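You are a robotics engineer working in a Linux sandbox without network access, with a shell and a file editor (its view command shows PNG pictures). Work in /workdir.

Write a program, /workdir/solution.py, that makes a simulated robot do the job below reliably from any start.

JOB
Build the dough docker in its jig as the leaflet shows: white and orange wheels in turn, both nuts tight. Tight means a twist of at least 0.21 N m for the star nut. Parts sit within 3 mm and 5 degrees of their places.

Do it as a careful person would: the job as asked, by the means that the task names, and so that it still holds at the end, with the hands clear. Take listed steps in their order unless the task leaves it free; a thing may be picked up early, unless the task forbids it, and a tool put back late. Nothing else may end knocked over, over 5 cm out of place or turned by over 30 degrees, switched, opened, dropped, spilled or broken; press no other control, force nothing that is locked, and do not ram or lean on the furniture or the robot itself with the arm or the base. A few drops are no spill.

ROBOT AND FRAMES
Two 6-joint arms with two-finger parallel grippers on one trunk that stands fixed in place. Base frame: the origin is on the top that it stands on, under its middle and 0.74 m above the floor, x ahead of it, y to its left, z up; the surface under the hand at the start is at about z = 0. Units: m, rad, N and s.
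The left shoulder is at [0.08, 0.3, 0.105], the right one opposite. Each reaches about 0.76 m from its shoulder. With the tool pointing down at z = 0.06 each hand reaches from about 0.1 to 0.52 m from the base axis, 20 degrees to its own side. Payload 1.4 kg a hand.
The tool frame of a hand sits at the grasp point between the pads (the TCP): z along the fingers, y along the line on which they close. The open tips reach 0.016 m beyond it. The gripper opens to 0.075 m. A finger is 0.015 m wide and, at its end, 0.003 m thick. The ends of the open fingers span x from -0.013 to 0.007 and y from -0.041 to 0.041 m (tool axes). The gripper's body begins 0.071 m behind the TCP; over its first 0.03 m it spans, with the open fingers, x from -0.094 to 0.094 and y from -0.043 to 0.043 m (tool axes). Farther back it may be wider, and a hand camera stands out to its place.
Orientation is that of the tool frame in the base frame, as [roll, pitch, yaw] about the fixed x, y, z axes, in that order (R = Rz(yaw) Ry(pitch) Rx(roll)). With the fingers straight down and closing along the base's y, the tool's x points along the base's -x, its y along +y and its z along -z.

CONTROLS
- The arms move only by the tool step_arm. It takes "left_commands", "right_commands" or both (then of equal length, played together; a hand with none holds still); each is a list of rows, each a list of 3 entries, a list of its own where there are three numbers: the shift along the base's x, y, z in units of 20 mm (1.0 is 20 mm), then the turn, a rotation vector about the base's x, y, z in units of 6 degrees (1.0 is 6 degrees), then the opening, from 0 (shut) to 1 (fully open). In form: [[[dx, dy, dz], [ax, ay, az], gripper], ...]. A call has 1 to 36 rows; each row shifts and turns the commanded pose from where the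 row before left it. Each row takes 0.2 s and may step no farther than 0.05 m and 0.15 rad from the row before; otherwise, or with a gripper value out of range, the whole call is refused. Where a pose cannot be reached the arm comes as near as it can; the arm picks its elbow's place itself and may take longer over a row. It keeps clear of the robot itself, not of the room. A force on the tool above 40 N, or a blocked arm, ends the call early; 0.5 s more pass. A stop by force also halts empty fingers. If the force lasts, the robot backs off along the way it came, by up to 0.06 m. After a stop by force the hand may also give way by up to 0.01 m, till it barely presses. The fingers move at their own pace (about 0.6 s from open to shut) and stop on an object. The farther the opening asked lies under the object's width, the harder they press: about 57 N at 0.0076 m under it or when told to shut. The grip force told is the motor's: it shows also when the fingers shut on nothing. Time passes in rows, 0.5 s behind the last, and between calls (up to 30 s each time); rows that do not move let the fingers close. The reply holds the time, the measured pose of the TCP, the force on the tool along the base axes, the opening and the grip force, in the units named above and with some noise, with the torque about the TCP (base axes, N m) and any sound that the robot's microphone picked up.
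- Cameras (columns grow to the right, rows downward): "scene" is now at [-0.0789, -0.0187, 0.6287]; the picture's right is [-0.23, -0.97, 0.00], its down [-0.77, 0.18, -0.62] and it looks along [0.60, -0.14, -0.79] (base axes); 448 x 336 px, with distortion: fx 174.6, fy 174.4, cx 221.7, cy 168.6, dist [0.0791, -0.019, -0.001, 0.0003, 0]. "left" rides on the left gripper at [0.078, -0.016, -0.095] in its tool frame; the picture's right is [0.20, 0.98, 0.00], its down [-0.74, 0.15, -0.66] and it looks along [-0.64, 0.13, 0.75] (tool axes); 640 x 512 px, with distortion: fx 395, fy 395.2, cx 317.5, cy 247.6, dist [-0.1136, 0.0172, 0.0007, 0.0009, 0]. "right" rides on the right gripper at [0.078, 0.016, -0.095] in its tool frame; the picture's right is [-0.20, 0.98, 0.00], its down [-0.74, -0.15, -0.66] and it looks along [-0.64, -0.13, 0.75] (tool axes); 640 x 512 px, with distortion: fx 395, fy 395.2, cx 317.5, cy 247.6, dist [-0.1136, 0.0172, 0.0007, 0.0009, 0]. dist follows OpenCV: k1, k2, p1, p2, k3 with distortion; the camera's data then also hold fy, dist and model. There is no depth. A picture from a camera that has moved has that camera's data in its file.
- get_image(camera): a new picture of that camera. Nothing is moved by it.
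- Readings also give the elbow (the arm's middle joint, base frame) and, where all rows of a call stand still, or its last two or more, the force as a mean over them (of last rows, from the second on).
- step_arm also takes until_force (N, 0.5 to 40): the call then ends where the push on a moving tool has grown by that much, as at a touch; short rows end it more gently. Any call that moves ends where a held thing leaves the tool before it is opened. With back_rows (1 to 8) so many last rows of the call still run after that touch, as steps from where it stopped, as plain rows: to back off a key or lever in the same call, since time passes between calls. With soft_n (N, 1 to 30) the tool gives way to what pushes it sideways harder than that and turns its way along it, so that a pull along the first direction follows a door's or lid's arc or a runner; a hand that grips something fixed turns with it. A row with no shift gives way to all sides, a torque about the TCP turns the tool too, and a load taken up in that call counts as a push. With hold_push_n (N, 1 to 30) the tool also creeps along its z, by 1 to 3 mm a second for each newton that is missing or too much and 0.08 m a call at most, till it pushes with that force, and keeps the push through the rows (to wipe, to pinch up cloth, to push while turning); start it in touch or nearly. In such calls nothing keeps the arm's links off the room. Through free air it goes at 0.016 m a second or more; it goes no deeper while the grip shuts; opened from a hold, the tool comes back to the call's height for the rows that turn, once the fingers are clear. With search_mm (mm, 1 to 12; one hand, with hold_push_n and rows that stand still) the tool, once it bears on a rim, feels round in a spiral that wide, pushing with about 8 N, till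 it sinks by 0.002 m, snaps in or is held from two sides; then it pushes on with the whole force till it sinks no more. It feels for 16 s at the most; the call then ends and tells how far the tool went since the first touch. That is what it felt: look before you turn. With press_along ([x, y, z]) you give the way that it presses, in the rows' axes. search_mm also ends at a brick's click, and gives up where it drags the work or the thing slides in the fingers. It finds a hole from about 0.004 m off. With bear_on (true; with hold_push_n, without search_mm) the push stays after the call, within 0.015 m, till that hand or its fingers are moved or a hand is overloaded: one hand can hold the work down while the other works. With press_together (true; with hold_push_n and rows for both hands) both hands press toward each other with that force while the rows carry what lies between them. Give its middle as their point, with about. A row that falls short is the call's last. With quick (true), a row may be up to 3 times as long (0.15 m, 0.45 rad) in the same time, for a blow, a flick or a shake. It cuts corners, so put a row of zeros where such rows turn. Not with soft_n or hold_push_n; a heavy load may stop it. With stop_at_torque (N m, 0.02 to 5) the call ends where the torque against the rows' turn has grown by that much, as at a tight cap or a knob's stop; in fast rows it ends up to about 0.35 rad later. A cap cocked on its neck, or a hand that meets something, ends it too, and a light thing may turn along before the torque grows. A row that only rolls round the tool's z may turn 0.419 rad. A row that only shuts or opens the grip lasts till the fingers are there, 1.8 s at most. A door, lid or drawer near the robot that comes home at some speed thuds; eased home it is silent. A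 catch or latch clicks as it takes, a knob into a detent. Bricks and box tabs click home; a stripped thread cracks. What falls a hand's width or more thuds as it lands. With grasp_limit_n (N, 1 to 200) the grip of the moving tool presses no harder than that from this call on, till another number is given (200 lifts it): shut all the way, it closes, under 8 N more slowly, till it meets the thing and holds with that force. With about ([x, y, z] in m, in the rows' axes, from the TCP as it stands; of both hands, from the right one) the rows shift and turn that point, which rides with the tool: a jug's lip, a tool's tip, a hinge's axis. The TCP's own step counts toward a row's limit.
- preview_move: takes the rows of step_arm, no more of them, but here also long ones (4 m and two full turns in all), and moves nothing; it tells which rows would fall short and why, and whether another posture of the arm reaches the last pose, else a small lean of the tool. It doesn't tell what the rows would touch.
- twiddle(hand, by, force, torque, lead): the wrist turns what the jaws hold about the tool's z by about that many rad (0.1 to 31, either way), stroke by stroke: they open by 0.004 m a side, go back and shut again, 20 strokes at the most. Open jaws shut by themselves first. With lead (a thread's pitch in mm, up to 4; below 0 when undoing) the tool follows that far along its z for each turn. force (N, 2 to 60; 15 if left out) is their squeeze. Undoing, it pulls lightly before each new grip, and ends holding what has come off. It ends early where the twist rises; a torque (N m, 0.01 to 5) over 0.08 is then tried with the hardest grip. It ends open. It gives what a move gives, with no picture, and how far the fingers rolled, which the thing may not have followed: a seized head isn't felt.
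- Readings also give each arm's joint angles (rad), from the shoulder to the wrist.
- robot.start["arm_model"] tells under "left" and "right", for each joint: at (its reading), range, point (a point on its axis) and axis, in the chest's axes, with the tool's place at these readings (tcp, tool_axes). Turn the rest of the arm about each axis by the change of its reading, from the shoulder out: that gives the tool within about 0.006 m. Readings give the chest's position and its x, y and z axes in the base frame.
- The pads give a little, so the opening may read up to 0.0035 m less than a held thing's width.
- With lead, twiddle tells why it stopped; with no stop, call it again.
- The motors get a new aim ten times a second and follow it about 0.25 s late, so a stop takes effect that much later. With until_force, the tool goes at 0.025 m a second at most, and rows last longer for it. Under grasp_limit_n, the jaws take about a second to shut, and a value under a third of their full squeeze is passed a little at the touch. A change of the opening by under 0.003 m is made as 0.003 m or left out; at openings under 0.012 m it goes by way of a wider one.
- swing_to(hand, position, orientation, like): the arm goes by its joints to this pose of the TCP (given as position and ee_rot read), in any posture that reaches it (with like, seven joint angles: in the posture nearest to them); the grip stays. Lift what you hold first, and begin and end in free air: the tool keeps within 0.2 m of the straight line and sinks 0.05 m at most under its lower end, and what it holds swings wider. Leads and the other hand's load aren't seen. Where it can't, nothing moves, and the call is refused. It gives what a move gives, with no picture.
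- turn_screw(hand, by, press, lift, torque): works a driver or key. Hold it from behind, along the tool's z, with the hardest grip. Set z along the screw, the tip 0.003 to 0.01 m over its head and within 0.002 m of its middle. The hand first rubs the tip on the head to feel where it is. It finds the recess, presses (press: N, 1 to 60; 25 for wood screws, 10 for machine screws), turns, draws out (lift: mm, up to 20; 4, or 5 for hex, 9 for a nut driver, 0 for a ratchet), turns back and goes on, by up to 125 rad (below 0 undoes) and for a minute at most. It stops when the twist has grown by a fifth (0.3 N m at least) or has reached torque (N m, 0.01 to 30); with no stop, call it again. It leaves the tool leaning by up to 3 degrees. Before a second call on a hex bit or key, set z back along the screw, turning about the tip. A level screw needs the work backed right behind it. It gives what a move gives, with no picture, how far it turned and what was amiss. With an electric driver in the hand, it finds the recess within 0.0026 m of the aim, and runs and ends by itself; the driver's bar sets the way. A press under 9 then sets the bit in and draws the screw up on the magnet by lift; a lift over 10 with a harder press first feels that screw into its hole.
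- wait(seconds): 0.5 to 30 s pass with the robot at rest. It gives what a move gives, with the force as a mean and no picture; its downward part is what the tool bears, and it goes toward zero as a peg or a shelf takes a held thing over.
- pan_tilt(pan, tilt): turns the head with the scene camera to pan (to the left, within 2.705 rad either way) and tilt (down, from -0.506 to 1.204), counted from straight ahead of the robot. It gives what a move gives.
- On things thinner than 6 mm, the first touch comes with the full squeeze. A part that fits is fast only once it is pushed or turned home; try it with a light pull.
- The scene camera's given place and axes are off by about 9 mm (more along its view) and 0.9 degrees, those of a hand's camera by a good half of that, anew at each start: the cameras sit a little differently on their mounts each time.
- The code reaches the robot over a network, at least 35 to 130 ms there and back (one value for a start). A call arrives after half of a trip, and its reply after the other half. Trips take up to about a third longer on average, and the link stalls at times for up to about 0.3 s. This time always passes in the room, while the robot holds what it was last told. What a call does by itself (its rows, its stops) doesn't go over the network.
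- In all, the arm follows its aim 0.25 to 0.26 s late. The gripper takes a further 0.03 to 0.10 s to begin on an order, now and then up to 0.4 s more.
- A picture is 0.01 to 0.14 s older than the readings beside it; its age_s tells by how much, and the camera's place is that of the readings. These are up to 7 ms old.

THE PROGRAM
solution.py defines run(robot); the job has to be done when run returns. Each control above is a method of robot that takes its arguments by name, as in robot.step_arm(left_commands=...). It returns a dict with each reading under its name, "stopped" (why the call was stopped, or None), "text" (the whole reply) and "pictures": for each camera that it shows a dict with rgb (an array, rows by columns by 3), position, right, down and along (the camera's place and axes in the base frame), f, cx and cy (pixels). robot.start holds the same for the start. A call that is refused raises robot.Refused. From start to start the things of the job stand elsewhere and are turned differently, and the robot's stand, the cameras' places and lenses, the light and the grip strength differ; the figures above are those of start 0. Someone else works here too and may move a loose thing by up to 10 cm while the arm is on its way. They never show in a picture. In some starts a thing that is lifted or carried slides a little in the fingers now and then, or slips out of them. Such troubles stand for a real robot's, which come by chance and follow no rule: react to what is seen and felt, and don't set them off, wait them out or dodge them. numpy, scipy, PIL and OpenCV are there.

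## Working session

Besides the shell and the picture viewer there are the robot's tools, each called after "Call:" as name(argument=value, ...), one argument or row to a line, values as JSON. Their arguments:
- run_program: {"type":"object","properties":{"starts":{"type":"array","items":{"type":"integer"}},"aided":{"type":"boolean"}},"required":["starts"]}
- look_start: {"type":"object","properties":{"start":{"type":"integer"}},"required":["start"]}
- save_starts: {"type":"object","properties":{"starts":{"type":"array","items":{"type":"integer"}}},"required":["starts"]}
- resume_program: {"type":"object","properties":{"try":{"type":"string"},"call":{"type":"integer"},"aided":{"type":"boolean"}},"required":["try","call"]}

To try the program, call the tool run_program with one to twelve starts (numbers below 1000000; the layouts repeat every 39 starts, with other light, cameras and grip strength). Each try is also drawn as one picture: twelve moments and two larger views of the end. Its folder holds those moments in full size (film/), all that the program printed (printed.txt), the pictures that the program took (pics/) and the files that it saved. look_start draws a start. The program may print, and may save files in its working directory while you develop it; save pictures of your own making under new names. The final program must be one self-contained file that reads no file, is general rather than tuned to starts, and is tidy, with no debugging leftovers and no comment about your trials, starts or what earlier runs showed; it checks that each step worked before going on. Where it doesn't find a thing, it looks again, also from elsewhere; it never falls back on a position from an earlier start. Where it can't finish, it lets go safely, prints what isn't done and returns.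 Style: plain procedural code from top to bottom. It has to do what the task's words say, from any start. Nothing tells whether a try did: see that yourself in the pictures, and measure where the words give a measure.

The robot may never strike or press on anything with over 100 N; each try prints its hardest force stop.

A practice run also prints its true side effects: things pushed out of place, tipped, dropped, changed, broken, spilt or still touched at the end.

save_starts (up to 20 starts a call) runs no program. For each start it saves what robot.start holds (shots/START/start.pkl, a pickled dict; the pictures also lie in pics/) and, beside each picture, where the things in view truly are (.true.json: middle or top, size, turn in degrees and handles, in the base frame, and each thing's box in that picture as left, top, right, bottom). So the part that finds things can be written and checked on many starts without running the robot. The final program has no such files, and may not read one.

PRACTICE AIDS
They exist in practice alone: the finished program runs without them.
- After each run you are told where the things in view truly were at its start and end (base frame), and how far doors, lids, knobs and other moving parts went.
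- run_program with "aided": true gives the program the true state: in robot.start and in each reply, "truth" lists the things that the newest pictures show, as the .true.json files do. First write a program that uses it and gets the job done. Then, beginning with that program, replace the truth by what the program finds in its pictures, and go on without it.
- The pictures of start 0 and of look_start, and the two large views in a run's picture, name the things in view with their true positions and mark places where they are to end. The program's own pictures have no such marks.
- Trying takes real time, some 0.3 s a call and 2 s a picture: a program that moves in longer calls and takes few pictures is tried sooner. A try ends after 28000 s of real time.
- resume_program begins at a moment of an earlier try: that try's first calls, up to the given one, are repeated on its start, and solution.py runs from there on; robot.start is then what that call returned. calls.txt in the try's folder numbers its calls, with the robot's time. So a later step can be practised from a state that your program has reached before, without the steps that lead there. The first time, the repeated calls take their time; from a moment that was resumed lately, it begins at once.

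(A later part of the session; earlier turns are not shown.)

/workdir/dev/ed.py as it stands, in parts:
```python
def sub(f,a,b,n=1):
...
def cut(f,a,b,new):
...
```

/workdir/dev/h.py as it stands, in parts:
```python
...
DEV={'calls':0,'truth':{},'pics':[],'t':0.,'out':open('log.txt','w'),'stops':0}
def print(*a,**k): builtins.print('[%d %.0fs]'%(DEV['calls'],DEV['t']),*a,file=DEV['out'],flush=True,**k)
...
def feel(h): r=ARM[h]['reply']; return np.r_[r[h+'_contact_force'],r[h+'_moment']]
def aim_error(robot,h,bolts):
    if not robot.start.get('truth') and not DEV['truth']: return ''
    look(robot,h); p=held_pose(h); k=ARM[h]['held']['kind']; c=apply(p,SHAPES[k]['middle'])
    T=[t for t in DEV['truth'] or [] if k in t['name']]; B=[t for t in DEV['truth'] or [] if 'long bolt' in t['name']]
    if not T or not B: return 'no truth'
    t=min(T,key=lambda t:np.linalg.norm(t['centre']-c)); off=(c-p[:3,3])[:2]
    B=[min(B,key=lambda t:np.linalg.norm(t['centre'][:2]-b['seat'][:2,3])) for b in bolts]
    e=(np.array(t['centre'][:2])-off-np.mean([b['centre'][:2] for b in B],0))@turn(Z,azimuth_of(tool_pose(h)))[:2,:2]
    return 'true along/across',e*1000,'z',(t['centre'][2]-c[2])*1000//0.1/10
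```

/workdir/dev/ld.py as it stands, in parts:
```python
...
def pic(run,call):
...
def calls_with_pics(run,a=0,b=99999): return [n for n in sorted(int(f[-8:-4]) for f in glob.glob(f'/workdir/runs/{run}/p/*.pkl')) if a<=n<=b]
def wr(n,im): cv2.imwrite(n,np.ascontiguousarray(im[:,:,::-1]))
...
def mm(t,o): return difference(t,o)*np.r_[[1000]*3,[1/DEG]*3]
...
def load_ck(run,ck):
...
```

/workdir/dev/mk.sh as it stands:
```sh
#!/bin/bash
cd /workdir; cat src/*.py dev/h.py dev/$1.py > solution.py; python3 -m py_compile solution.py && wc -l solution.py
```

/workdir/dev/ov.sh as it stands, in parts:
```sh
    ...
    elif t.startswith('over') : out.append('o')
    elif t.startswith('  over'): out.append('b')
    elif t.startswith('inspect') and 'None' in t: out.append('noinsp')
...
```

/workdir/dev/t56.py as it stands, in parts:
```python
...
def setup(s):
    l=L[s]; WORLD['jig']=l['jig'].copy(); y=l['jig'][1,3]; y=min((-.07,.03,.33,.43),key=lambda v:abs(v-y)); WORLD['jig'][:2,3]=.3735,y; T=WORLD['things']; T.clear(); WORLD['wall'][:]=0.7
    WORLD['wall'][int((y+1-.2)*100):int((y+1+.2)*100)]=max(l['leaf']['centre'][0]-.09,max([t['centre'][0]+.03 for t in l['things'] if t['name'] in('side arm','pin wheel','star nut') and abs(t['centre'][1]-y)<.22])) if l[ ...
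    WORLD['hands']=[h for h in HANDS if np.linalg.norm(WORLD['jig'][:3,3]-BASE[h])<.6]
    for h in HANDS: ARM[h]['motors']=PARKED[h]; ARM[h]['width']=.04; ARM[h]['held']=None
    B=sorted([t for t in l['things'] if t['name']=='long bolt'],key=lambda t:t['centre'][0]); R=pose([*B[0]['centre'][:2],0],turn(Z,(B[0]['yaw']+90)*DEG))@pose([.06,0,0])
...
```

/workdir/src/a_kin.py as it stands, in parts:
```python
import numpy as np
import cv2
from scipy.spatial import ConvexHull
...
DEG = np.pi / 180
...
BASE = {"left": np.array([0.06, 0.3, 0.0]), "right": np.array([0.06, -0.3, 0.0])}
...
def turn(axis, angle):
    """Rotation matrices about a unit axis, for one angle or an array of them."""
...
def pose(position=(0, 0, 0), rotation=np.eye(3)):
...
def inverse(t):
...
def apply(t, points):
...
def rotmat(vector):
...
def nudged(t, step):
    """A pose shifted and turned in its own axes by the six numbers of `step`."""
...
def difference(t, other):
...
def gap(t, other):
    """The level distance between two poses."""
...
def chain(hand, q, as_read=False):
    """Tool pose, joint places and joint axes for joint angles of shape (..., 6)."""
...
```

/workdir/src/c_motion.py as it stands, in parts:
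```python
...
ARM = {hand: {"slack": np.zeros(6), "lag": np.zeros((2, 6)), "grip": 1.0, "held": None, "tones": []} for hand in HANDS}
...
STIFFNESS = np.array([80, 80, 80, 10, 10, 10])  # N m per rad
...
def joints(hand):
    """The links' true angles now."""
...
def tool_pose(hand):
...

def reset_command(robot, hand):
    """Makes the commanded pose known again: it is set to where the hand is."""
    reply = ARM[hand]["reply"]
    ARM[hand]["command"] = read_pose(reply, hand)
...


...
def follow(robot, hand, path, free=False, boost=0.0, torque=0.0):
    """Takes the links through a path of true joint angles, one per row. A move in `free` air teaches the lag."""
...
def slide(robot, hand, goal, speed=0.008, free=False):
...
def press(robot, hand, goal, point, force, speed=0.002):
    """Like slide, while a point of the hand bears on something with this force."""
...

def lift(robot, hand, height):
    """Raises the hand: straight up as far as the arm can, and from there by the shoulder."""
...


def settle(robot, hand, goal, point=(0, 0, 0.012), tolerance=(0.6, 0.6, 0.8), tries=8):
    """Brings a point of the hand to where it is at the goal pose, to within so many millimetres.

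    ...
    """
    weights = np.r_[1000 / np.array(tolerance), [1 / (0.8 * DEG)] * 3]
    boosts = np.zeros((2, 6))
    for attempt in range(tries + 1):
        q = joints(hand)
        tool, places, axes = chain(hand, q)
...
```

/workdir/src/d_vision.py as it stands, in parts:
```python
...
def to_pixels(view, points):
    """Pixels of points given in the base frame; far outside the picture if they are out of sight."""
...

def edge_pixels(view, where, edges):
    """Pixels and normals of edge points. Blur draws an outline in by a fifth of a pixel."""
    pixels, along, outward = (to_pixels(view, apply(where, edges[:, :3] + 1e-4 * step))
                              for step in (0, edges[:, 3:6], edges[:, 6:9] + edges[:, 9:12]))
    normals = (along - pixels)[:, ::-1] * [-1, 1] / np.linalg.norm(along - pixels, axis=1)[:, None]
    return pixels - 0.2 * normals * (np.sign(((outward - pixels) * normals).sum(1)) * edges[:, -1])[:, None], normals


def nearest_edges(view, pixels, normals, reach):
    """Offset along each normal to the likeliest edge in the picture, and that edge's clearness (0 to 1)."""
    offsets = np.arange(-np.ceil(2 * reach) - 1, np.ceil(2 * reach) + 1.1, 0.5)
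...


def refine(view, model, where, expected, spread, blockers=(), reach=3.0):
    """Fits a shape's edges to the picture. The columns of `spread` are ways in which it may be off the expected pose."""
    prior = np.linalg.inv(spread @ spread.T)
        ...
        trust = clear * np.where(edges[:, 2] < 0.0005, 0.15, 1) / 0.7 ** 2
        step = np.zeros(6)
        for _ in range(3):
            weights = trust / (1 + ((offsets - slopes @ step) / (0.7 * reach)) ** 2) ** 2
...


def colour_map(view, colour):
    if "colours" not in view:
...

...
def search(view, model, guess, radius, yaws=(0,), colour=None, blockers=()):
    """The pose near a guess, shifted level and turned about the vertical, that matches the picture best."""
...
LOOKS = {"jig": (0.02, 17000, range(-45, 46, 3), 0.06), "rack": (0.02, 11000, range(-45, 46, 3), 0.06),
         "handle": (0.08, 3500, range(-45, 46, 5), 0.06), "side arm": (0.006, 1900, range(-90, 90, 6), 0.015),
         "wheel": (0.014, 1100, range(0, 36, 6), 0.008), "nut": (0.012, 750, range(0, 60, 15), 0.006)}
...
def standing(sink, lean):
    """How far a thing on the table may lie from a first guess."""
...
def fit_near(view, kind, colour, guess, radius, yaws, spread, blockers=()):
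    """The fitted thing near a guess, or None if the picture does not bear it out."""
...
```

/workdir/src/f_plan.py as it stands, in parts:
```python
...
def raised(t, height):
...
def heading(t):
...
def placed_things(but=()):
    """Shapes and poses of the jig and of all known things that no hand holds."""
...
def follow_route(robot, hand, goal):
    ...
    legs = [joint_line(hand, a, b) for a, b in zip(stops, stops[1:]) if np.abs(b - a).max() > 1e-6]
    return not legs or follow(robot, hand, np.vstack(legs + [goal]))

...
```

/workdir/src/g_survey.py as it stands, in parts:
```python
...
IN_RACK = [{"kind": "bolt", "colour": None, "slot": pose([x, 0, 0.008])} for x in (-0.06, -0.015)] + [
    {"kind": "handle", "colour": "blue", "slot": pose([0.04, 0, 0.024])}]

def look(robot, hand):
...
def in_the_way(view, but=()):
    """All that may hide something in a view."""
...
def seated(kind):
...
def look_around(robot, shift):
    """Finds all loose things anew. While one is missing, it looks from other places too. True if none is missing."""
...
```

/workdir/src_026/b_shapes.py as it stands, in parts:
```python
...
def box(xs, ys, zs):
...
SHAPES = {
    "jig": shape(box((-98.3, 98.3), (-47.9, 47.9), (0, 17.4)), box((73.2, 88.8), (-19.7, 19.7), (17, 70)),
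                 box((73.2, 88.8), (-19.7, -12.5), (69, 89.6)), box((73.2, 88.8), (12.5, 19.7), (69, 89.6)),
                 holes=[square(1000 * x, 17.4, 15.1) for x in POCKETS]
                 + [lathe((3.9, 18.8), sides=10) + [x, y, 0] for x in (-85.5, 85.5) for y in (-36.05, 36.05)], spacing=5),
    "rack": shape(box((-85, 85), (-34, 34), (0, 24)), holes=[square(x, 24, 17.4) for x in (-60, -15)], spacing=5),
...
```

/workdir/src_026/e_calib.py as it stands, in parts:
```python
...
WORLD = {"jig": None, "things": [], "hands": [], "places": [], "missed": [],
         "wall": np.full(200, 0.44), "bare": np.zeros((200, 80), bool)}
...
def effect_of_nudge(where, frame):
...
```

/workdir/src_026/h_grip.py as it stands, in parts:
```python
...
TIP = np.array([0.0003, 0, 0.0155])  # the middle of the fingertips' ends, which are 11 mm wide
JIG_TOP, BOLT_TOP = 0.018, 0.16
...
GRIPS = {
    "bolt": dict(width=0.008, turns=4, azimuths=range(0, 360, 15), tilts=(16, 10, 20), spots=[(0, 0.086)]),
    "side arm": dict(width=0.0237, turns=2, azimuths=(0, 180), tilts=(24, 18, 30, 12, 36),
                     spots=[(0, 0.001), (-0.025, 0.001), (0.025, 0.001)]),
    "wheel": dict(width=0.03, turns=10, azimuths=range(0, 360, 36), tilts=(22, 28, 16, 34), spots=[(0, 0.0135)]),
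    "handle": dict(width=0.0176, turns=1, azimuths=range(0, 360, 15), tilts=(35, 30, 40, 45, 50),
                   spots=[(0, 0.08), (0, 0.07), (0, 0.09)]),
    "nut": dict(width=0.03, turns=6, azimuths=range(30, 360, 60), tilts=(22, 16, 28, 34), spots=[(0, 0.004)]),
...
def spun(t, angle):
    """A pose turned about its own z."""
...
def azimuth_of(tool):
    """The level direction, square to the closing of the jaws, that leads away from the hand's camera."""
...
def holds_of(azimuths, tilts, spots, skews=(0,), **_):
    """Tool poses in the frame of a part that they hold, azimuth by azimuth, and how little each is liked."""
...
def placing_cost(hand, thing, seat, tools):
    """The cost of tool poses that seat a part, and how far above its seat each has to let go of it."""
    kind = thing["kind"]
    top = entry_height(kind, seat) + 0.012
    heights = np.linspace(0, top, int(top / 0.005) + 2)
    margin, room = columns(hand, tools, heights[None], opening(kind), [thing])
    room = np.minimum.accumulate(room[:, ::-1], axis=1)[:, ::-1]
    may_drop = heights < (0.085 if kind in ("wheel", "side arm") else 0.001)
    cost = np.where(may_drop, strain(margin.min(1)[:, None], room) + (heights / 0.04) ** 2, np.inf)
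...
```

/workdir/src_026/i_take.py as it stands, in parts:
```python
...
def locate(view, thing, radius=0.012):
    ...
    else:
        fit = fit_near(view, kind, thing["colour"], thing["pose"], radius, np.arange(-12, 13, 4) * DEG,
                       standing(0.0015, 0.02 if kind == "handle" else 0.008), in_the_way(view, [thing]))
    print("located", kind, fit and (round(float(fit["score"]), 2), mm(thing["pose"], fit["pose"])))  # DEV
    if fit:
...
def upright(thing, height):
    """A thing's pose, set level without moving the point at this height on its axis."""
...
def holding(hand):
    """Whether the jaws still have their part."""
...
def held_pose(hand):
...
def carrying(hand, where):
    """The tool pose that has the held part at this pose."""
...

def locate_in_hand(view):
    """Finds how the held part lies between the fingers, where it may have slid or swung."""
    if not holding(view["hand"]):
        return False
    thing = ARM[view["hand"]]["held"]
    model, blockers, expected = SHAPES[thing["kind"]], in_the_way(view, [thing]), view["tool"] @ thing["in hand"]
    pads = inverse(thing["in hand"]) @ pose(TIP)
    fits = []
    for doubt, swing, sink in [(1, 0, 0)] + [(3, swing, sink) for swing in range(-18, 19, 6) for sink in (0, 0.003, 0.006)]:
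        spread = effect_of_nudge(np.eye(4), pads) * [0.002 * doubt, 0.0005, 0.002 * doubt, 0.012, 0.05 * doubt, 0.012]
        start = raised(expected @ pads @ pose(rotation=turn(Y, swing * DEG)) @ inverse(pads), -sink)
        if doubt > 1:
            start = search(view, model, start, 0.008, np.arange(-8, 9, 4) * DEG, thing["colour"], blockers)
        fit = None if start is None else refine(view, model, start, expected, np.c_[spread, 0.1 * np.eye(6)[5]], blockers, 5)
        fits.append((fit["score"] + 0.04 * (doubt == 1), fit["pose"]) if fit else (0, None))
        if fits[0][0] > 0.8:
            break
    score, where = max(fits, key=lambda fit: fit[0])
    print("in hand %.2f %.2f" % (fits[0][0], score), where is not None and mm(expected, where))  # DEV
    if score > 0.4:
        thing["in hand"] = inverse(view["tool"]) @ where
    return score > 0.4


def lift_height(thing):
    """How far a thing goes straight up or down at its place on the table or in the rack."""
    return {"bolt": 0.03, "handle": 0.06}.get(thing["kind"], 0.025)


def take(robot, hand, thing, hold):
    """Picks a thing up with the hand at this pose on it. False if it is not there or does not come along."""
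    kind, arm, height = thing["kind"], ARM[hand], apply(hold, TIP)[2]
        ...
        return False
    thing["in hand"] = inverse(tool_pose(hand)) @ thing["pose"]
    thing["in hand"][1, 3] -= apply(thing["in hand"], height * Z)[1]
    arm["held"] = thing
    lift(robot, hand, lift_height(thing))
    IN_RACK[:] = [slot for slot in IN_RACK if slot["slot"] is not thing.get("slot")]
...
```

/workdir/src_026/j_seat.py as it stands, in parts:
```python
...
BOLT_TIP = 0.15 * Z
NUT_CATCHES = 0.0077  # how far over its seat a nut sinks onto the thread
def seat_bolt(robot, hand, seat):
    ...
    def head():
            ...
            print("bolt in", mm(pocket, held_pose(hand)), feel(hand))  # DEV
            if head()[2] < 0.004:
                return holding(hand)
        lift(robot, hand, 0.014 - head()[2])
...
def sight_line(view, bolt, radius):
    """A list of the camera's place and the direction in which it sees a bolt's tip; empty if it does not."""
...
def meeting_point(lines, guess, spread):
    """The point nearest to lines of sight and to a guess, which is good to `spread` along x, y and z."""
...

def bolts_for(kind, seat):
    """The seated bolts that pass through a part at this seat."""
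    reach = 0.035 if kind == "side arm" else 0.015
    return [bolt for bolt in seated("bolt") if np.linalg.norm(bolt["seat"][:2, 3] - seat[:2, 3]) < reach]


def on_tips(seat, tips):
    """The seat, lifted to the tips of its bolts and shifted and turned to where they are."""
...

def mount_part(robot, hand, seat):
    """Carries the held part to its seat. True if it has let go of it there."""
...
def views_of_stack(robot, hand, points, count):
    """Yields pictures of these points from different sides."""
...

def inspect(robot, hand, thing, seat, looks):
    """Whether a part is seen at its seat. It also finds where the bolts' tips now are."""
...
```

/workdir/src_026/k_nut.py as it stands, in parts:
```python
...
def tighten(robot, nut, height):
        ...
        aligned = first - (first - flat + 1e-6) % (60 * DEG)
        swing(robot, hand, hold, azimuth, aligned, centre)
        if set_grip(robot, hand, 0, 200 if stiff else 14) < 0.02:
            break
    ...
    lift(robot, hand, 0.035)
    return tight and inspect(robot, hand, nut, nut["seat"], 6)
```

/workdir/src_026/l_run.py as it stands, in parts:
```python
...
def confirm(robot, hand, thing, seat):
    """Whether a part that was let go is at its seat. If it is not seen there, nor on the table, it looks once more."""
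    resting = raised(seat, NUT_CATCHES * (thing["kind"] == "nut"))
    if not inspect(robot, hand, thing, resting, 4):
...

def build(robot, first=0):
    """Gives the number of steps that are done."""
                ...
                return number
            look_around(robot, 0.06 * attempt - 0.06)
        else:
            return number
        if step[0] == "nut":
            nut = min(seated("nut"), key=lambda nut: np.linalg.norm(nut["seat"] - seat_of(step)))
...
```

View /tmp/m.png

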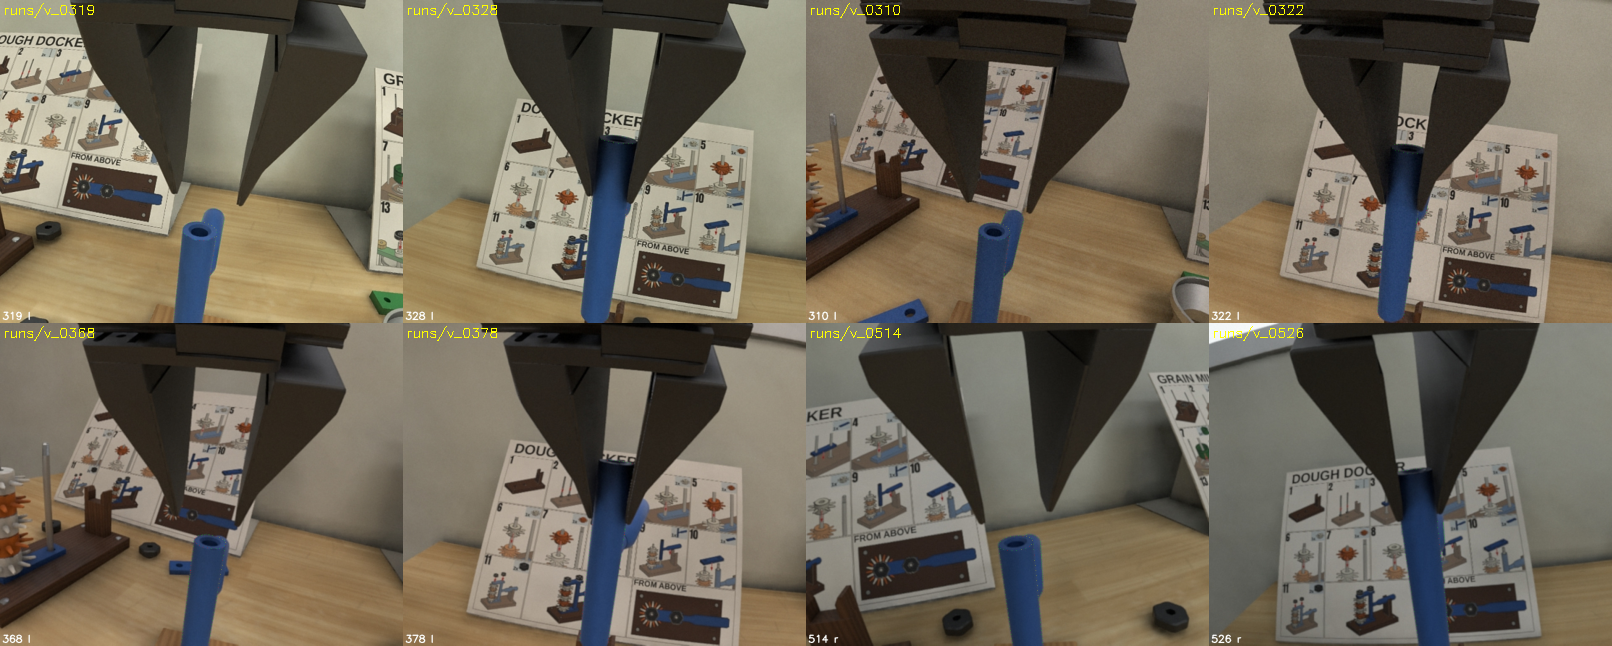

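```bash
cd /workdir; cat > /tmp/e2.py <<'E'
exec(open('/workdir/dev/ed.py').read())
# --- motion
sub('src/c_motion.py','''    """Makes the commanded pose known again: it is set to where the hand is."""''','''    """Sets the commanded pose to where the hand is, since it drifts from the sum of the rows."""''')
sub('src/c_motion.py','''def lift(robot''','''def sink(robot, hand, point, depth):
    """Lowers a point of the hand by about a depth, in such a way that what stops it is pressed straight down."""
    q = joints(hand)
    tool, places, axes = chain(hand, q)
    slopes = np.cross(axes, apply(tool, point) - places)[:, 2]
    step = slopes / STIFFNESS
    return follow(robot, hand, q - np.outer([0.5, 1], step * depth / (slopes @ step)))


def lift(robot''')
sub('src/c_motion.py','''    boosts = np.zeros((2, 6))
''','''    boosts = np.zeros((2, 6))
    reset_command(robot, hand)
''')
sub('src/f_plan.py','''    return not legs or follow(robot, hand, np.vstack(legs + [goal]))''','''    reset_command(robot, hand)
    return not legs or follow(robot, hand, np.vstack(legs + [goal]))''')
# --- vision
sub('src/d_vision.py','''def refine(view, model, where, expected, spread, blockers=(), reach=3.0):
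    """Fits a shape's edges to the picture. The columns of `spread` are ways in which it may be off the expected pose."""''','''def refine(view, model, where, expected, spread, blockers=(), reach=3.0, swell=0.0):
    """Fits a shape's edges to the picture. The columns of `spread` are ways in which it may be off the expected pose.

    The whole outline may seem swollen or shrunk by about `swell` pixels.
    """''')
cut('src/d_vision.py','def edge_pixels','def nearest_edges','''def edge_pixels(view, where, edges):
    """Pixels and outward normals of edge points. Blur draws an outline in by a fifth of a pixel."""
    pixels, along, outward = (to_pixels(view, apply(where, edges[:, :3] + 1e-4 * step))
                              for step in (0, edges[:, 3:6], edges[:, 6:9] + edges[:, 9:12]))
    normals = (along - pixels)[:, ::-1] * [-1, 1] / np.linalg.norm(along - pixels, axis=1)[:, None]
    normals[((outward - pixels) * normals).sum(1) < 0] *= -1
    return pixels - 0.2 * normals * edges[:, -1:], normals


''')
cut('src/d_vision.py','''        step = np.zeros(6)
''','def colour_map','''        misses, swelling = offsets, swell * edges[:, -1]
        for _ in range(3):
            weights = trust / (1 + (misses / (0.7 * reach)) ** 2) ** 2
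            shared = weights * swelling / (1 + weights @ swelling ** 2)
            weighted = weights[:, None] * (slopes - np.outer(swelling, shared @ slopes))
            information, pull = weighted.T @ slopes, weighted.T @ offsets
            step = np.linalg.solve(information + prior, pull + prior @ difference(where, expected))
            misses = offsets - slopes @ step
            misses -= swelling * (shared @ misses)
        where = nudged(where, step)
    return {"pose": where, "information": information, "pull": pull - information @ step, "count": len(edges),
            "debug": (pixels, normals, misses, clear, edges), "slopes": slopes,  # DEV
            "score": np.mean(clear * (np.abs(misses) < 1.0))}


''')
# --- grips
sub('src/h_grip.py','''tilts=(35, 30, 40, 45, 50),
                   spots=[(0, 0.08), (0, 0.07), (0, 0.09)]),''','''tilts=(30, 25, 35, 40, 45, 50),
                   spots=[(0, 0.066), (0, 0.076)]),''')
sub('src/h_grip.py','''heights < (0.085 if kind in ("wheel", "side arm") else 0.001)''','''heights < {"wheel": 0.085, "side arm": 0.085, "handle": 0.012}.get(kind, 0.001)''')
sub('src/g_survey.py','"slot": pose([0.04, 0, 0.024])}','"slot": pose([0.04, 0, 0.024], turn(Y, 1.2 * DEG))}')
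# --- taking
cut('src/i_take.py','''    else:
        fit = fit_near(view, kind''','''    print("located"''','''    elif kind == "handle":
        fit = fit_near(view, kind, "blue", thing["pose"], radius, [0], np.diag([0.02, 0.02, 0.0015, 0.01, 0.01, 0.005]), blockers)
    else:
        fit = fit_near(view, kind, thing["colour"], thing["pose"], radius, np.arange(-12, 13, 4) * DEG,
                       standing(0.0015, 0.008), blockers)
''')
sub('src/i_take.py','''    kind = thing["kind"]
    if kind == "bolt":
        fit = fit_thread''','''    kind, blockers = thing["kind"], in_the_way(view, [thing])
    if kind == "bolt":
        fit = fit_thread''')
cut('src/i_take.py','def locate_in_hand','def lift_height','''def locate_in_hand(view):
    """Finds how the held part lies between the fingers: as it was gripped or, if that fits far worse, slid or swung."""
    if not holding(view["hand"]):
        return False
    thing = ARM[view["hand"]]["held"]
    model, blockers, gripped = SHAPES[thing["kind"]], in_the_way(view, [thing]), view["tool"] @ thing["as gripped"]
    pads = inverse(thing["as gripped"]) @ pose(TIP)
    shift, spin = {"bolt": (0.0008, 0.05), "handle": (0.001, 0.005), "side arm": (0.001, 0.03)}.get(thing["kind"], (0.002, 0.1))

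    def fitted(start, shift, swing):
        spread = np.c_[effect_of_nudge(np.eye(4), pads) * [shift, 0.0006, shift, 0.012, swing, 0.012], spin * np.eye(6)[5]]
        fit = None if start is None else refine(view, model, start, gripped, spread, blockers, 5, 0.3)
        return (fit["score"], fit["pose"]) if fit else (0, None)

    score, where = fitted(view["tool"] @ thing["in hand"], shift, 0.015)
    if score < 0.66:
        starts = [raised(gripped @ pads @ pose(rotation=turn(Y, swing * DEG)) @ inverse(pads), -slip)
                  for swing in range(-18, 19, 6) for slip in (0, 0.003, 0.006)]
        slid = max((fitted(search(view, model, start, 0.008, np.array([-1, 0, 1]) * spin, thing["colour"], blockers), 0.005, 0.15)
                    for start in starts), key=lambda fit: fit[0])
        print("  wide %.2f %.2f" % (score, slid[0]), slid[1] is not None and mm(gripped, slid[1]))  # DEV
        if slid[0] > score + 0.15:
            score, where = slid
            thing["as gripped"] = inverse(view["tool"]) @ where
    print("in hand %.2f %.2f" % (score, score), where is not None and mm(gripped, where))  # DEV
    if score > 0.4:
        thing["in hand"] = inverse(view["tool"]) @ where
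    return score > 0.4


''')
sub('src/i_take.py','''    thing["in hand"] = inverse(tool_pose(hand)) @ thing["pose"]
    thing["in hand"][1, 3] -= apply(thing["in hand"], height * Z)[1]
    arm["held"] = thing
''','''    thing["in hand"] = thing["as gripped"] = squared(inverse(tool_pose(hand)) @ thing["pose"], kind, height)
    arm["held"] = thing
''')
sub('src/i_take.py','''def lift_height(thing)''','''def squared(in_hand, kind, height):
    """A part's pose in the hand once the shutting jaws have centred it and turned its flats to them."""
    if kind in ("side arm", "nut"):
        period = 2 * np.pi / GRIPS[kind]["turns"]
        askew = np.arctan2(in_hand[1, 1], in_hand[1, 0]) - np.pi / 2 - GRIPS[kind]["azimuths"][0] * DEG
        in_hand = spun(in_hand, (askew + period / 2) % period - period / 2)
    return pose(-apply(in_hand, height * Z)[1] * Y) @ in_hand


def lift_height(thing)''')
# --- seating
sub('src/j_seat.py','''            if head()[2] < 0.004:
''','''            if head()[2] < 0.003 and np.linalg.norm(head()[:2]) < 0.004:
''')
cut('src/j_seat.py','def on_tips','def mount_part','''def over(seat, bolt, tip, height, pitch=0.0):
    """The pose of a part that has the hole for this bolt at a height over a tip, and its far end raised by `pitch`."""
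    hole = (bolt["seat"][:3, 3] - seat[:3, 3]) * [1, 1, 0]
    return pose(tip + height * Z, rotmat(-pitch * DEG * WORLD["jig"][:3, 1])) @ pose(-hole, seat[:3, :3])


def sight_tips(robot, hand, seat, bolts, spread):
    """Finds the bolts' tips anew, from just over them or, if the held part hides one, from beside them."""
    lines, heading_axes = [[] for _ in bolts], turn(Z, azimuth_of(tool_pose(hand)))
    back = -0.025 * (ARM[hand]["held"]["kind"] == "handle")
    for offset in ((0, 0), (back, 0.028), (back, -0.028), (back + 0.02, 0.04), (back + 0.02, -0.04)):
        place = tip_of(bolts[0]) + heading_axes[:, :2] @ offset
        slide(robot, hand, carrying(hand, over(seat, bolts[0], place, 0.015)), 0.005, free=True)
        view = look(robot, hand)
        if not locate_in_hand(view):
            return False
        lines = [own or sight_line(view, bolt, 0.008) for bolt, own in zip(bolts, lines)]
        if all(lines):
            break
    print("tips", offset, [len(own) for own in lines], 1000 * np.array([meeting_point(own, tip_of(bolt), spread) - tip_of(bolt) for own, bolt in zip(lines, bolts)]).ravel())  # DEV
    for bolt, own in zip(bolts, lines):
        set_tip(bolt, meeting_point(own, tip_of(bolt), spread))
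    return all(lines)


def peck(robot, hand, seat, bolt, aim, pitches):
    """Lowers one hole of the held part gently onto a bolt's tip and stands the bolt upright. True if the tip is in.

    A bolt leans over at the least push and the part cannot slide on it, so nothing but the aim finds the hole.
    """
    hole = apply(inverse(seat), bolt["seat"][:3, 3]) * [1, 1, 0]
    point, tip = apply(ARM[hand]["held"]["in hand"], hole), tip_of(bolt) + aim
    home = apply(bolt["seat"], BOLT_TIP)

    def at(place, height, pitch):
        return carrying(hand, over(seat, bolt, place, height, pitch))

    def depth():
        return tip[2] - apply(tool_pose(hand), point)[2]

    slide(robot, hand, at(tip, 0.003 + 0.002 * (pitches[0] == pitches[1]), pitches[0]), 0.004, free=True)
    settle(robot, hand, at(tip, 0.003, pitches[0]), point, (0.6, 0.6, 1.2), 6)
    print("over", (apply(tool_pose(hand), point) - tip) * 1000, aim * 1000, aim_error(robot, hand, bolt, hole))  # DEV
    slide(robot, hand, at(tip, -0.0015, pitches[1]), 0.002)
    sink(robot, hand, point, 0.004)
    print("pecked", (apply(tool_pose(hand), point) - tip) * 1000, feel(hand))  # DEV
    if np.linalg.norm((tip - home)[:2]) > 0.004:
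        tip[:2] = home[:2]
        press(robot, hand, at(tip, -depth(), pitches[1]), point, -0.7 * Z)
        set_tip(bolt, tip - aim)
    if depth() > 0.002:
        slide(robot, hand, at(tip, -depth() - 0.001, pitches[1]), 0.002)
        sink(robot, hand, point, 0.003)
        print("entered", (apply(tool_pose(hand), point) - tip) * 1000, feel(hand))  # DEV
    if depth() > (0.0035 if ARM[hand]["held"]["kind"] == "nut" else 0.005):
        return True
    set_tip(bolt, [*tip_of(bolt)[:2], np.clip(tip[2] - depth() + 0.0005, BOLT_TOP - 0.005, BOLT_TOP + 0.005)])
    return False


def take_down(robot, hand, seat, drop):
    """Takes the held part down its bolts to `drop` above its seat. Where it sticks, it is drawn back and rocked."""
    rocks = [(2, 0), (-2, 0), (0, 2), (0, -2)]
    lean = np.eye(4)
    while holding(hand):
        goal = max(held_pose(hand)[2, 3] - seat[2, 3] - 0.018, drop)
        slide(robot, hand, carrying(hand, raised(seat, goal) @ lean), 0.005)
        height = held_pose(hand)[2, 3] - seat[2, 3]
        if height > goal + 0.006:
            print("stuck", mm(seat, held_pose(hand)), feel(hand))  # DEV
            if not rocks:
                return False
            lean = pose(rotation=rotmat(np.r_[rocks.pop(0), 0] * DEG))
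            slide(robot, hand, carrying(hand, raised(seat, height + 0.004) @ lean), 0.005)
        elif goal == drop:
            print("down", mm(seat, held_pose(hand)), drop, feel(hand))  # DEV
            return True
    return False


def thread_on(robot, hand, seat, drop):
    """Sets a part on the tips of its bolts, the near one first, and takes it down them.

    The camera tells least about the distance to a tip. A miss tells the tip's height, and with it that distance;
    after further misses the aim is varied.
    """
    kind = ARM[hand]["held"]["kind"]
    bolts = bolts_for(kind, seat)
    aims = [[(0, 0), (0, 0), (2, 0), (-2, 0), (0, 2), (0, -2), (4, 0), (-4, 0)] for _ in bolts]
    pitches, spread = [(9, 9), (9, 4)] if len(bolts) == 2 else [(0, 0)], (0.001, 0.001, 0.001)
    while all(aims) and sight_tips(robot, hand, seat, bolts, spread):
        for bolt, own, pitch in zip(bolts, aims, pitches):
            if not peck(robot, hand, seat, bolt, turn(Z, azimuth_of(tool_pose(hand)))[:, :2] @ own[0] / 1000, pitch):
                own.pop(0)
                break
        else:
            if kind == "nut" or take_down(robot, hand, seat, drop):
                return holding(hand)
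            aims = [own[1:] for own in aims]
        if not holding(hand):
            return False
        lowest = apply(held_pose(hand), SHAPES[kind]["skin"])[:, 2].min()
        lift(robot, hand, BOLT_TOP + 0.01 - lowest)
        spread = (0.002, 0.002, 0.0005)
    return False


''')
sub('src/j_seat.py','''def bolts_for(kind, seat):
    """The seated bolts that pass through a part at this seat."""
    reach = 0.035 if kind == "side arm" else 0.015
    return [bolt for bolt in seated("bolt") if np.linalg.norm(bolt["seat"][:2, 3] - seat[:2, 3]) < reach]
''','''def tip_of(bolt):
    return apply(bolt["pose"], BOLT_TIP)


def set_tip(bolt, tip):
    """Leans a bolt in its pocket so that its tip is at this point."""
    lean = rotmat(np.cross(Z, tip - bolt["seat"][:3, 3]) / BOLT_TIP[2])
    bolt["pose"] = pose(tip - lean @ BOLT_TIP, lean)


def bolts_for(kind, seat):
    """The seated bolts that pass through a part at this seat, the near one first."""
    bolts = [bolt for bolt in seated("bolt") if gap(bolt["seat"], seat) < (0.035 if kind == "side arm" else 0.015)]
    return sorted(bolts, key=lambda bolt: bolt["seat"][0, 3])
''')
cut('src/j_seat.py','def inspect','','''def find_tip(views, bolt):
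    """Looks for the tip of a bolt that may lean far over in its pocket. True if two views agree on it."""
    home = apply(bolt["seat"], BOLT_TIP)
    for radius in (0.008, 0.025):
        set_tip(bolt, home)
        lines = [line for view in views for line in sight_line(view, bolt, radius)]
        for pair in combinations(lines, 2):
            tip = meeting_point(pair, home, (0.02, 0.02, 0.003))
            near = [(eye, ray) for eye, ray in lines if np.linalg.norm(np.cross(tip - eye, ray)) < 0.002]
            if len(near) > 1 and abs(tip[2] - home[2]) < 0.004 and np.linalg.norm(tip - home) < 0.03:
                set_tip(bolt, meeting_point(near, home, (0.008, 0.008, 0.002)))
                print("tip", len(views), radius, len(near), (tip_of(bolt) - home) * 1000)  # DEV
                return True
    return False


def find_seated(view, thing, seat):
    """Whether a part is seen at its seat, or on its bolts' lean just beside it."""
    kind = thing["kind"]
    yaws = np.array(LOOKS[kind][2] if kind in ("wheel", "nut") else (-3, 0, 3)) * DEG
    fit = fit_near(view, kind, thing["colour"], thing["pose"], 0.008, yaws, standing(0.002, 0.03), in_the_way(view, [thing]))
    print("inspect", kind, fit and (round(float(fit["score"]), 2), mm(seat, fit["pose"])))  # DEV
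    if fit and (np.abs(fit["pose"][:3, 3] - seat[:3, 3]) < [0.01, 0.01, 0.005]).all():
        thing["pose"] = fit["pose"]
        return True
    return False


def inspect(robot, hand, looks, thing=None, seat=None):
    """Finds where the bolts' tips are and tells whether a part is seen at this pose."""
    tips = [apply(bolt["seat"], BOLT_TIP) for bolt in seated("bolt")]
    seen, views, unseen = thing is None or thing["kind"] == "bolt", [], seated("bolt")
    middle = np.mean(tips, 0) - 0.01 * Z if seen else seat[:3, 3] + 0.015 * Z
    if not seen:
        thing["pose"] = spun(seat, (heading(thing["pose"]) - heading(seat)) * (thing["kind"] in ("wheel", "nut")))
    for view in views_of_stack(robot, hand, np.vstack(tips + [middle + box((-0.025, 0.025), (-0.025, 0.025), [0])]), looks):
        views.append(view)
        seen = seen or find_seated(view, thing, seat)
        unseen = [bolt for bolt in unseen if not find_tip(views, bolt)]
        if seen and not unseen:
            break
    return seen and not any(thing is bolt for bolt in unseen)
''')
sub('src/a_kin.py','import numpy as np\n','from itertools import combinations\n\nimport numpy as np\n')
sub('src/k_nut.py','inspect(robot, hand, nut, nut["seat"], 6)','inspect(robot, hand, 6, nut, nut["seat"])')
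sub('src/k_nut.py','''        swing(robot, hand, hold, azimuth, aligned, centre)
''','''        reset_command(robot, hand)
        swing(robot, hand, hold, azimuth, aligned, centre)
''')
cut('src/l_run.py','''    resting = raised''','def build','''    resting, thing["seat"] = raised(seat, NUT_CATCHES * (thing["kind"] == "nut")), seat
    if inspect(robot, hand, 4, thing, resting):
        return True
    del thing["seat"]
    if not look_around(robot, 0.0):
        WORLD["things"].append(thing)
        thing["seat"] = seat
        if inspect(robot, hand, 8, thing, resting):
            return True
        del thing["seat"]
    return False


''')
sub('src/l_run.py','''            look_around(robot, 0.06 * attempt - 0.06)
''','''            look_around(robot, 0.06 * attempt - 0.06)
            if number > 1:
                inspect(robot, min(WORLD["hands"], key=lambda hand: gap(pose(BASE[hand]), WORLD["jig"])), 5)
''')
cut('dev/h.py','def aim_error','','''def aim_error(robot,h,bolt,hole):
    if not robot.start.get('truth') and not DEV['truth']: return ''
    look(robot,h); p=held_pose(h); k=ARM[h]['held']['kind']; c=apply(p,SHAPES[k]['middle'])
    T=[t for t in DEV['truth'] or [] if k in t['name']]; B=[t for t in DEV['truth'] or [] if 'long bolt' in t['name']]
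    if not T or not B: return 'no truth'
    t=min(T,key=lambda t:np.linalg.norm(t['centre']-c)); off=(c-apply(p,hole))[:2]
    B=min(B,key=lambda t:np.linalg.norm(t['centre'][:2]-bolt['seat'][:2,3]))
    e=(np.array(t['centre'][:2])-off-B['centre'][:2])@turn(Z,azimuth_of(tool_pose(h)))[:2,:2]
    return 'true %.1f %.1f z %.1f lean %d'%(*e*1000,(t['centre'][2]-c[2])*1000,B['tilt'])
''')
E
python3 /tmp/e2.py && cat > /tmp/t.py <<'E'
exec(open('/workdir/dev/ld.py').read())
for k in ('side arm','nut'):
    for H in holds_of(**dict(GRIPS[k],skews=(0,10)))[0][[0,1,-1,-2]]:
        for e in (0,.1):
            ih=inverse(H)@spun(np.eye(4),e); s=squared(ih,k,.005); print(k,round(heading(inverse(ih)@s)/DEG,1),end='; ')
    print()
E
python3 /tmp/t.py; python3 dev/t56.py 21 29 13 16 
```

```text
side arm 0.0; side arm -5.7; side arm 10.0; side arm 4.3; side arm 10.0; side arm 4.3; side arm -0.0; side arm -5.7; 
nut 0.0; nut -5.7; nut 10.0; nut 4.3; nut 10.0; nut 4.3; nut -0.0; nut -5.7; 
21 0.03 [n NOGRIP 0.49 0.01] bR16/1 bR16/1 sL24/5d75 wL28/3d54 wL28/1d35 wL28/1d15 wL22/1d9 wL22/1d5 hR45/3d10 sL30/1d10 nR28/2 [n NOGRIP 0.49 0.01]n!!!(0.49 0.01 -104) 16s
29 0.33 [sL-16/3] [nL42/7NOSPOT] bL16/1 bL16/1 sL24/5d75 wL22/3d54 wL22/1d35 wL22/1d15 wL22/0 wL22/1d5 hL30/1d10 sL18/1d5 nL22/1 [nL42/7]nL22/1 18s
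13 0.43 bL16/1 bL20/1 sL24/5d75 wL28/3d54 wL28/1d35 wL22/1d15 wL22/1d9 wL22/1d5 hL30/1d10 sL24/1d10 nL22/1 nL22/1 12s
16 0.03 [w NOGRIP 0.41 0.05] bR20/1 bR16/1 sL30/5d70 wL28/3d54 wL28/1d35 wL28/1d15 [w NOGRIP 0.41 0.05]w!!!(0.41 0.05 -169) - hR45/2d5 sR30/1d10 nR28/1 nR28/1 28s
```

```bash
cd /workdir; grep -h '\] jig' runs/026_start{94,99}/log.txt | cut -c1-60; python3 - <<'E'
import pickle,numpy as np
L=pickle.load(open('dev/layouts.pkl','rb'))
print(' '.join('%d:%.2f/%s'%(s,L[s]['jig'][1,3],L[s]['leaf'] and L[s]['leaf']['centre'][:2]) for s in range(39) if L[s]['jig'][1,3]<.2))
print(L[21]['leaf'])
E
cat > dev/t74.py <<'E'
exec(open('/workdir/dev/ld.py').read())
run=sys.argv[1]; ck=min(int(f.split('_')[-1][:-4]) for f in glob.glob(f'runs/{run}/ck_*.pkl')); load_ck(run,ck)
im=np.zeros((200,80,3),np.uint8); im[WORLD['bare']]=(200,200,120); im[np.arange(200),(WORLD['wall']*100).astype(int)]=(255,0,0); im=cv2.resize(im,None,fx=6,fy=6,interpolation=0)
for m,w in placed_things():
    for p in apply(w,m['skin']): im[int((p[1]+1)*600),int(p[0]*600)]=(0,0,255)
wr('/tmp/m.png',im.transpose(1,0,2)[::-1,::-1][:,250:950])
print(WORLD['wall'][80:120])
E
python3 dev/t74.py 026_start99; python3 dev/mont.py /tmp/m2.png 3 0.55 0 $(python3 -c "
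import glob;L=sorted(glob.glob('runs/026_start99/v_*.jpg'));print(L[5],L[6],L[32])")
```

```text
[132 359s] jig [379.93 -70.75] -0.0873489892114422 [ 5.  2. 
[128 354s] jig [371.05  31.79] 0.004282067630217293 [  4.   
0:-0.08/[0.588, 0.04] 1:0.05/None 3:0.03/None 10:-0.07/[0.634, -0.07] 11:0.06/None 16:0.05/None 18:0.02/[0.634, 0.03] 19:0.07/None 21:0.02/None 22:-0.02/[0.634, -0.07] 24:0.02/None 26:0.05/None 27:-0.00/None 30:0.02/None 31:0.03/None 34:0.02/None
None
[0.72 0.72 0.72 0.54 0.53 0.53 0.53 0.53 0.53 0.53 0.53 0.53 0.53 0.53 0.53 0.53 0.53 0.53 0.53 0.53 0.53 0.53 0.53 0.53 0.53 0.53 0.53 0.53 0.53 0.53 0.53 0.53 0.53 0.53 0.53 0.53 0.53 0.53 0.53
 0.53]
```

View /tmp/m.png

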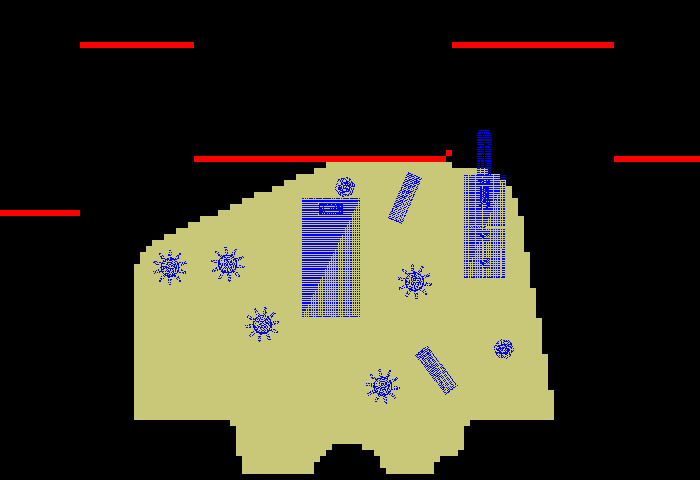

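View /tmp/m2.png

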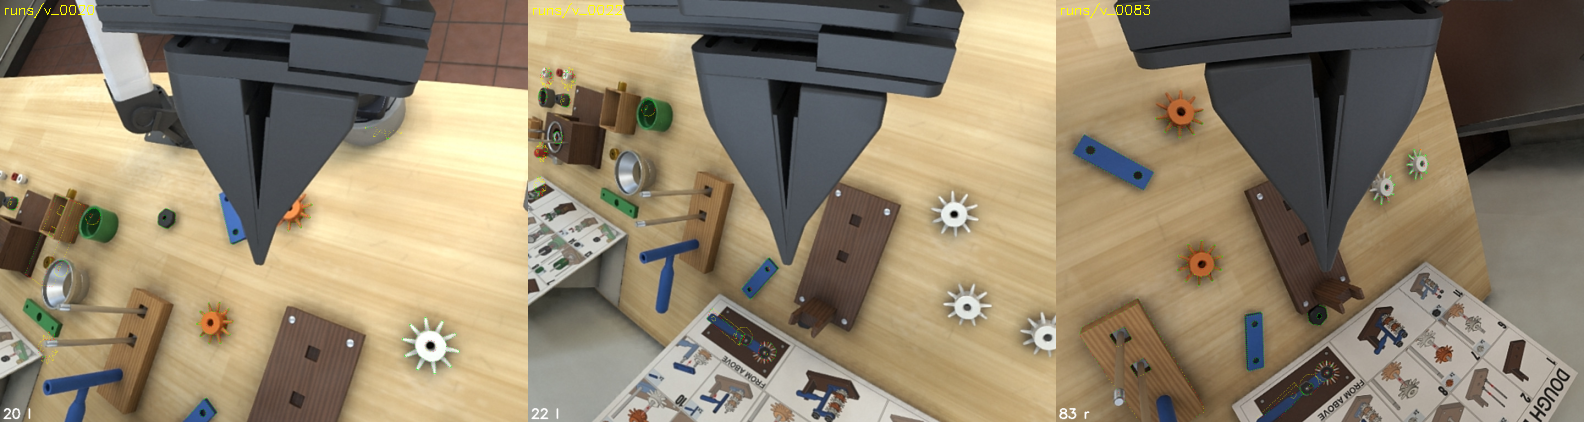

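```bash
cd /workdir; cat > /tmp/e3.py <<'E'
exec(open('/workdir/dev/ed.py').read())
sub('src/j_seat.py','at(tip, 0.003 + 0.002 * (pitches[0] == pitches[1]), pitches[0])','at(tip, 0.004, pitches[0])')
sub('src/j_seat.py','    sink(robot, hand, point, 0.004)\n','    sink(robot, hand, point, 0.0045)\n')
sub('src/j_seat.py','    if depth() > 0.002:\n','    if 0.002 < depth() < 0.005:\n')
sub('src/j_seat.py','''    seen, views, unseen = thing is None or thing["kind"] == "bolt", [], seated("bolt")
''','''    unseen = [bolt for bolt in seated("bolt") if all(gap(nut["seat"], bolt["seat"]) > 0.01 for nut in seated("nut"))]
    seen, views = thing is None or thing["kind"] == "bolt", []
''')
sub('dev/t56.py',"WORLD['jig'][:2,3]=.3735,y;","y=-.07 if s in(16,22) else y; WORLD['jig'][:2,3]=.3735,y;")
sub('dev/ov.sh',"    elif t.startswith('  over')","    elif t.startswith('stuck'): out.append('STUCK')\n    elif t.startswith('  wide'): out.append('w')\n    elif t.startswith('  over')")
E
python3 /tmp/e3.py; dev/mk.sh x_quick; python3 -m pyflakes solution.py 2>&1 | head; cat > /tmp/t.py <<'E'
exec(open('/workdir/dev/ld.py').read())
def mm(t,o): return difference(t,o)*np.r_[[1000]*3,[1/DEG]*3]
run='026_start53'; cks=sorted(int(f.split('_')[-1][:-4]) for f in glob.glob(f'runs/{run}/ck_*.pkl')); load_ck(run,cks[3])
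V=[pic(run,c) for c in calls_with_pics(run,cks[3]-6,cks[3])]; print(len(V))
for b in seated('bolt'): print(find_tip(V,b))
t=seated('side arm')[0]; print([find_seated(v,t,t['seat']) for v in V])
print(mm(t['seat'],over(t['seat'],bolts_for('side arm',t['seat'])[0],tip_of(bolts_for('side arm',t['seat'])[0]),0.003,9)))
v=V[0]; f=refine(v,SHAPES['jig'],WORLD['jig'],WORLD['jig'],standing(.003,.01),in_the_way(v,['jig']),3,.3); print(f['score'],mm(WORLD['jig'],f['pose']))
E
python3 /tmp/t.py
```

```text
1996 solution.py
python3.13: No module named pyflakes
2
tip 2 0.008 2 [ 0.39  0.55 -0.45]
True
tip 2 0.008 2 [-0.27  0.51 -0.3 ]
True
inspect side arm (0.86, array([-2.85,  2.21,  2.61, -0.69, -0.84, -0.06]))
inspect side arm (0.9, array([-0.64, -0.43,  1.93,  0.91, -1.3 , -1.08]))
[True, True]
[ -0.61   0.51 149.01  -0.    -9.     0.  ]
0.7248681 [ 0.32 -0.11 -0.9  -0.17 -0.11  0.13]
```

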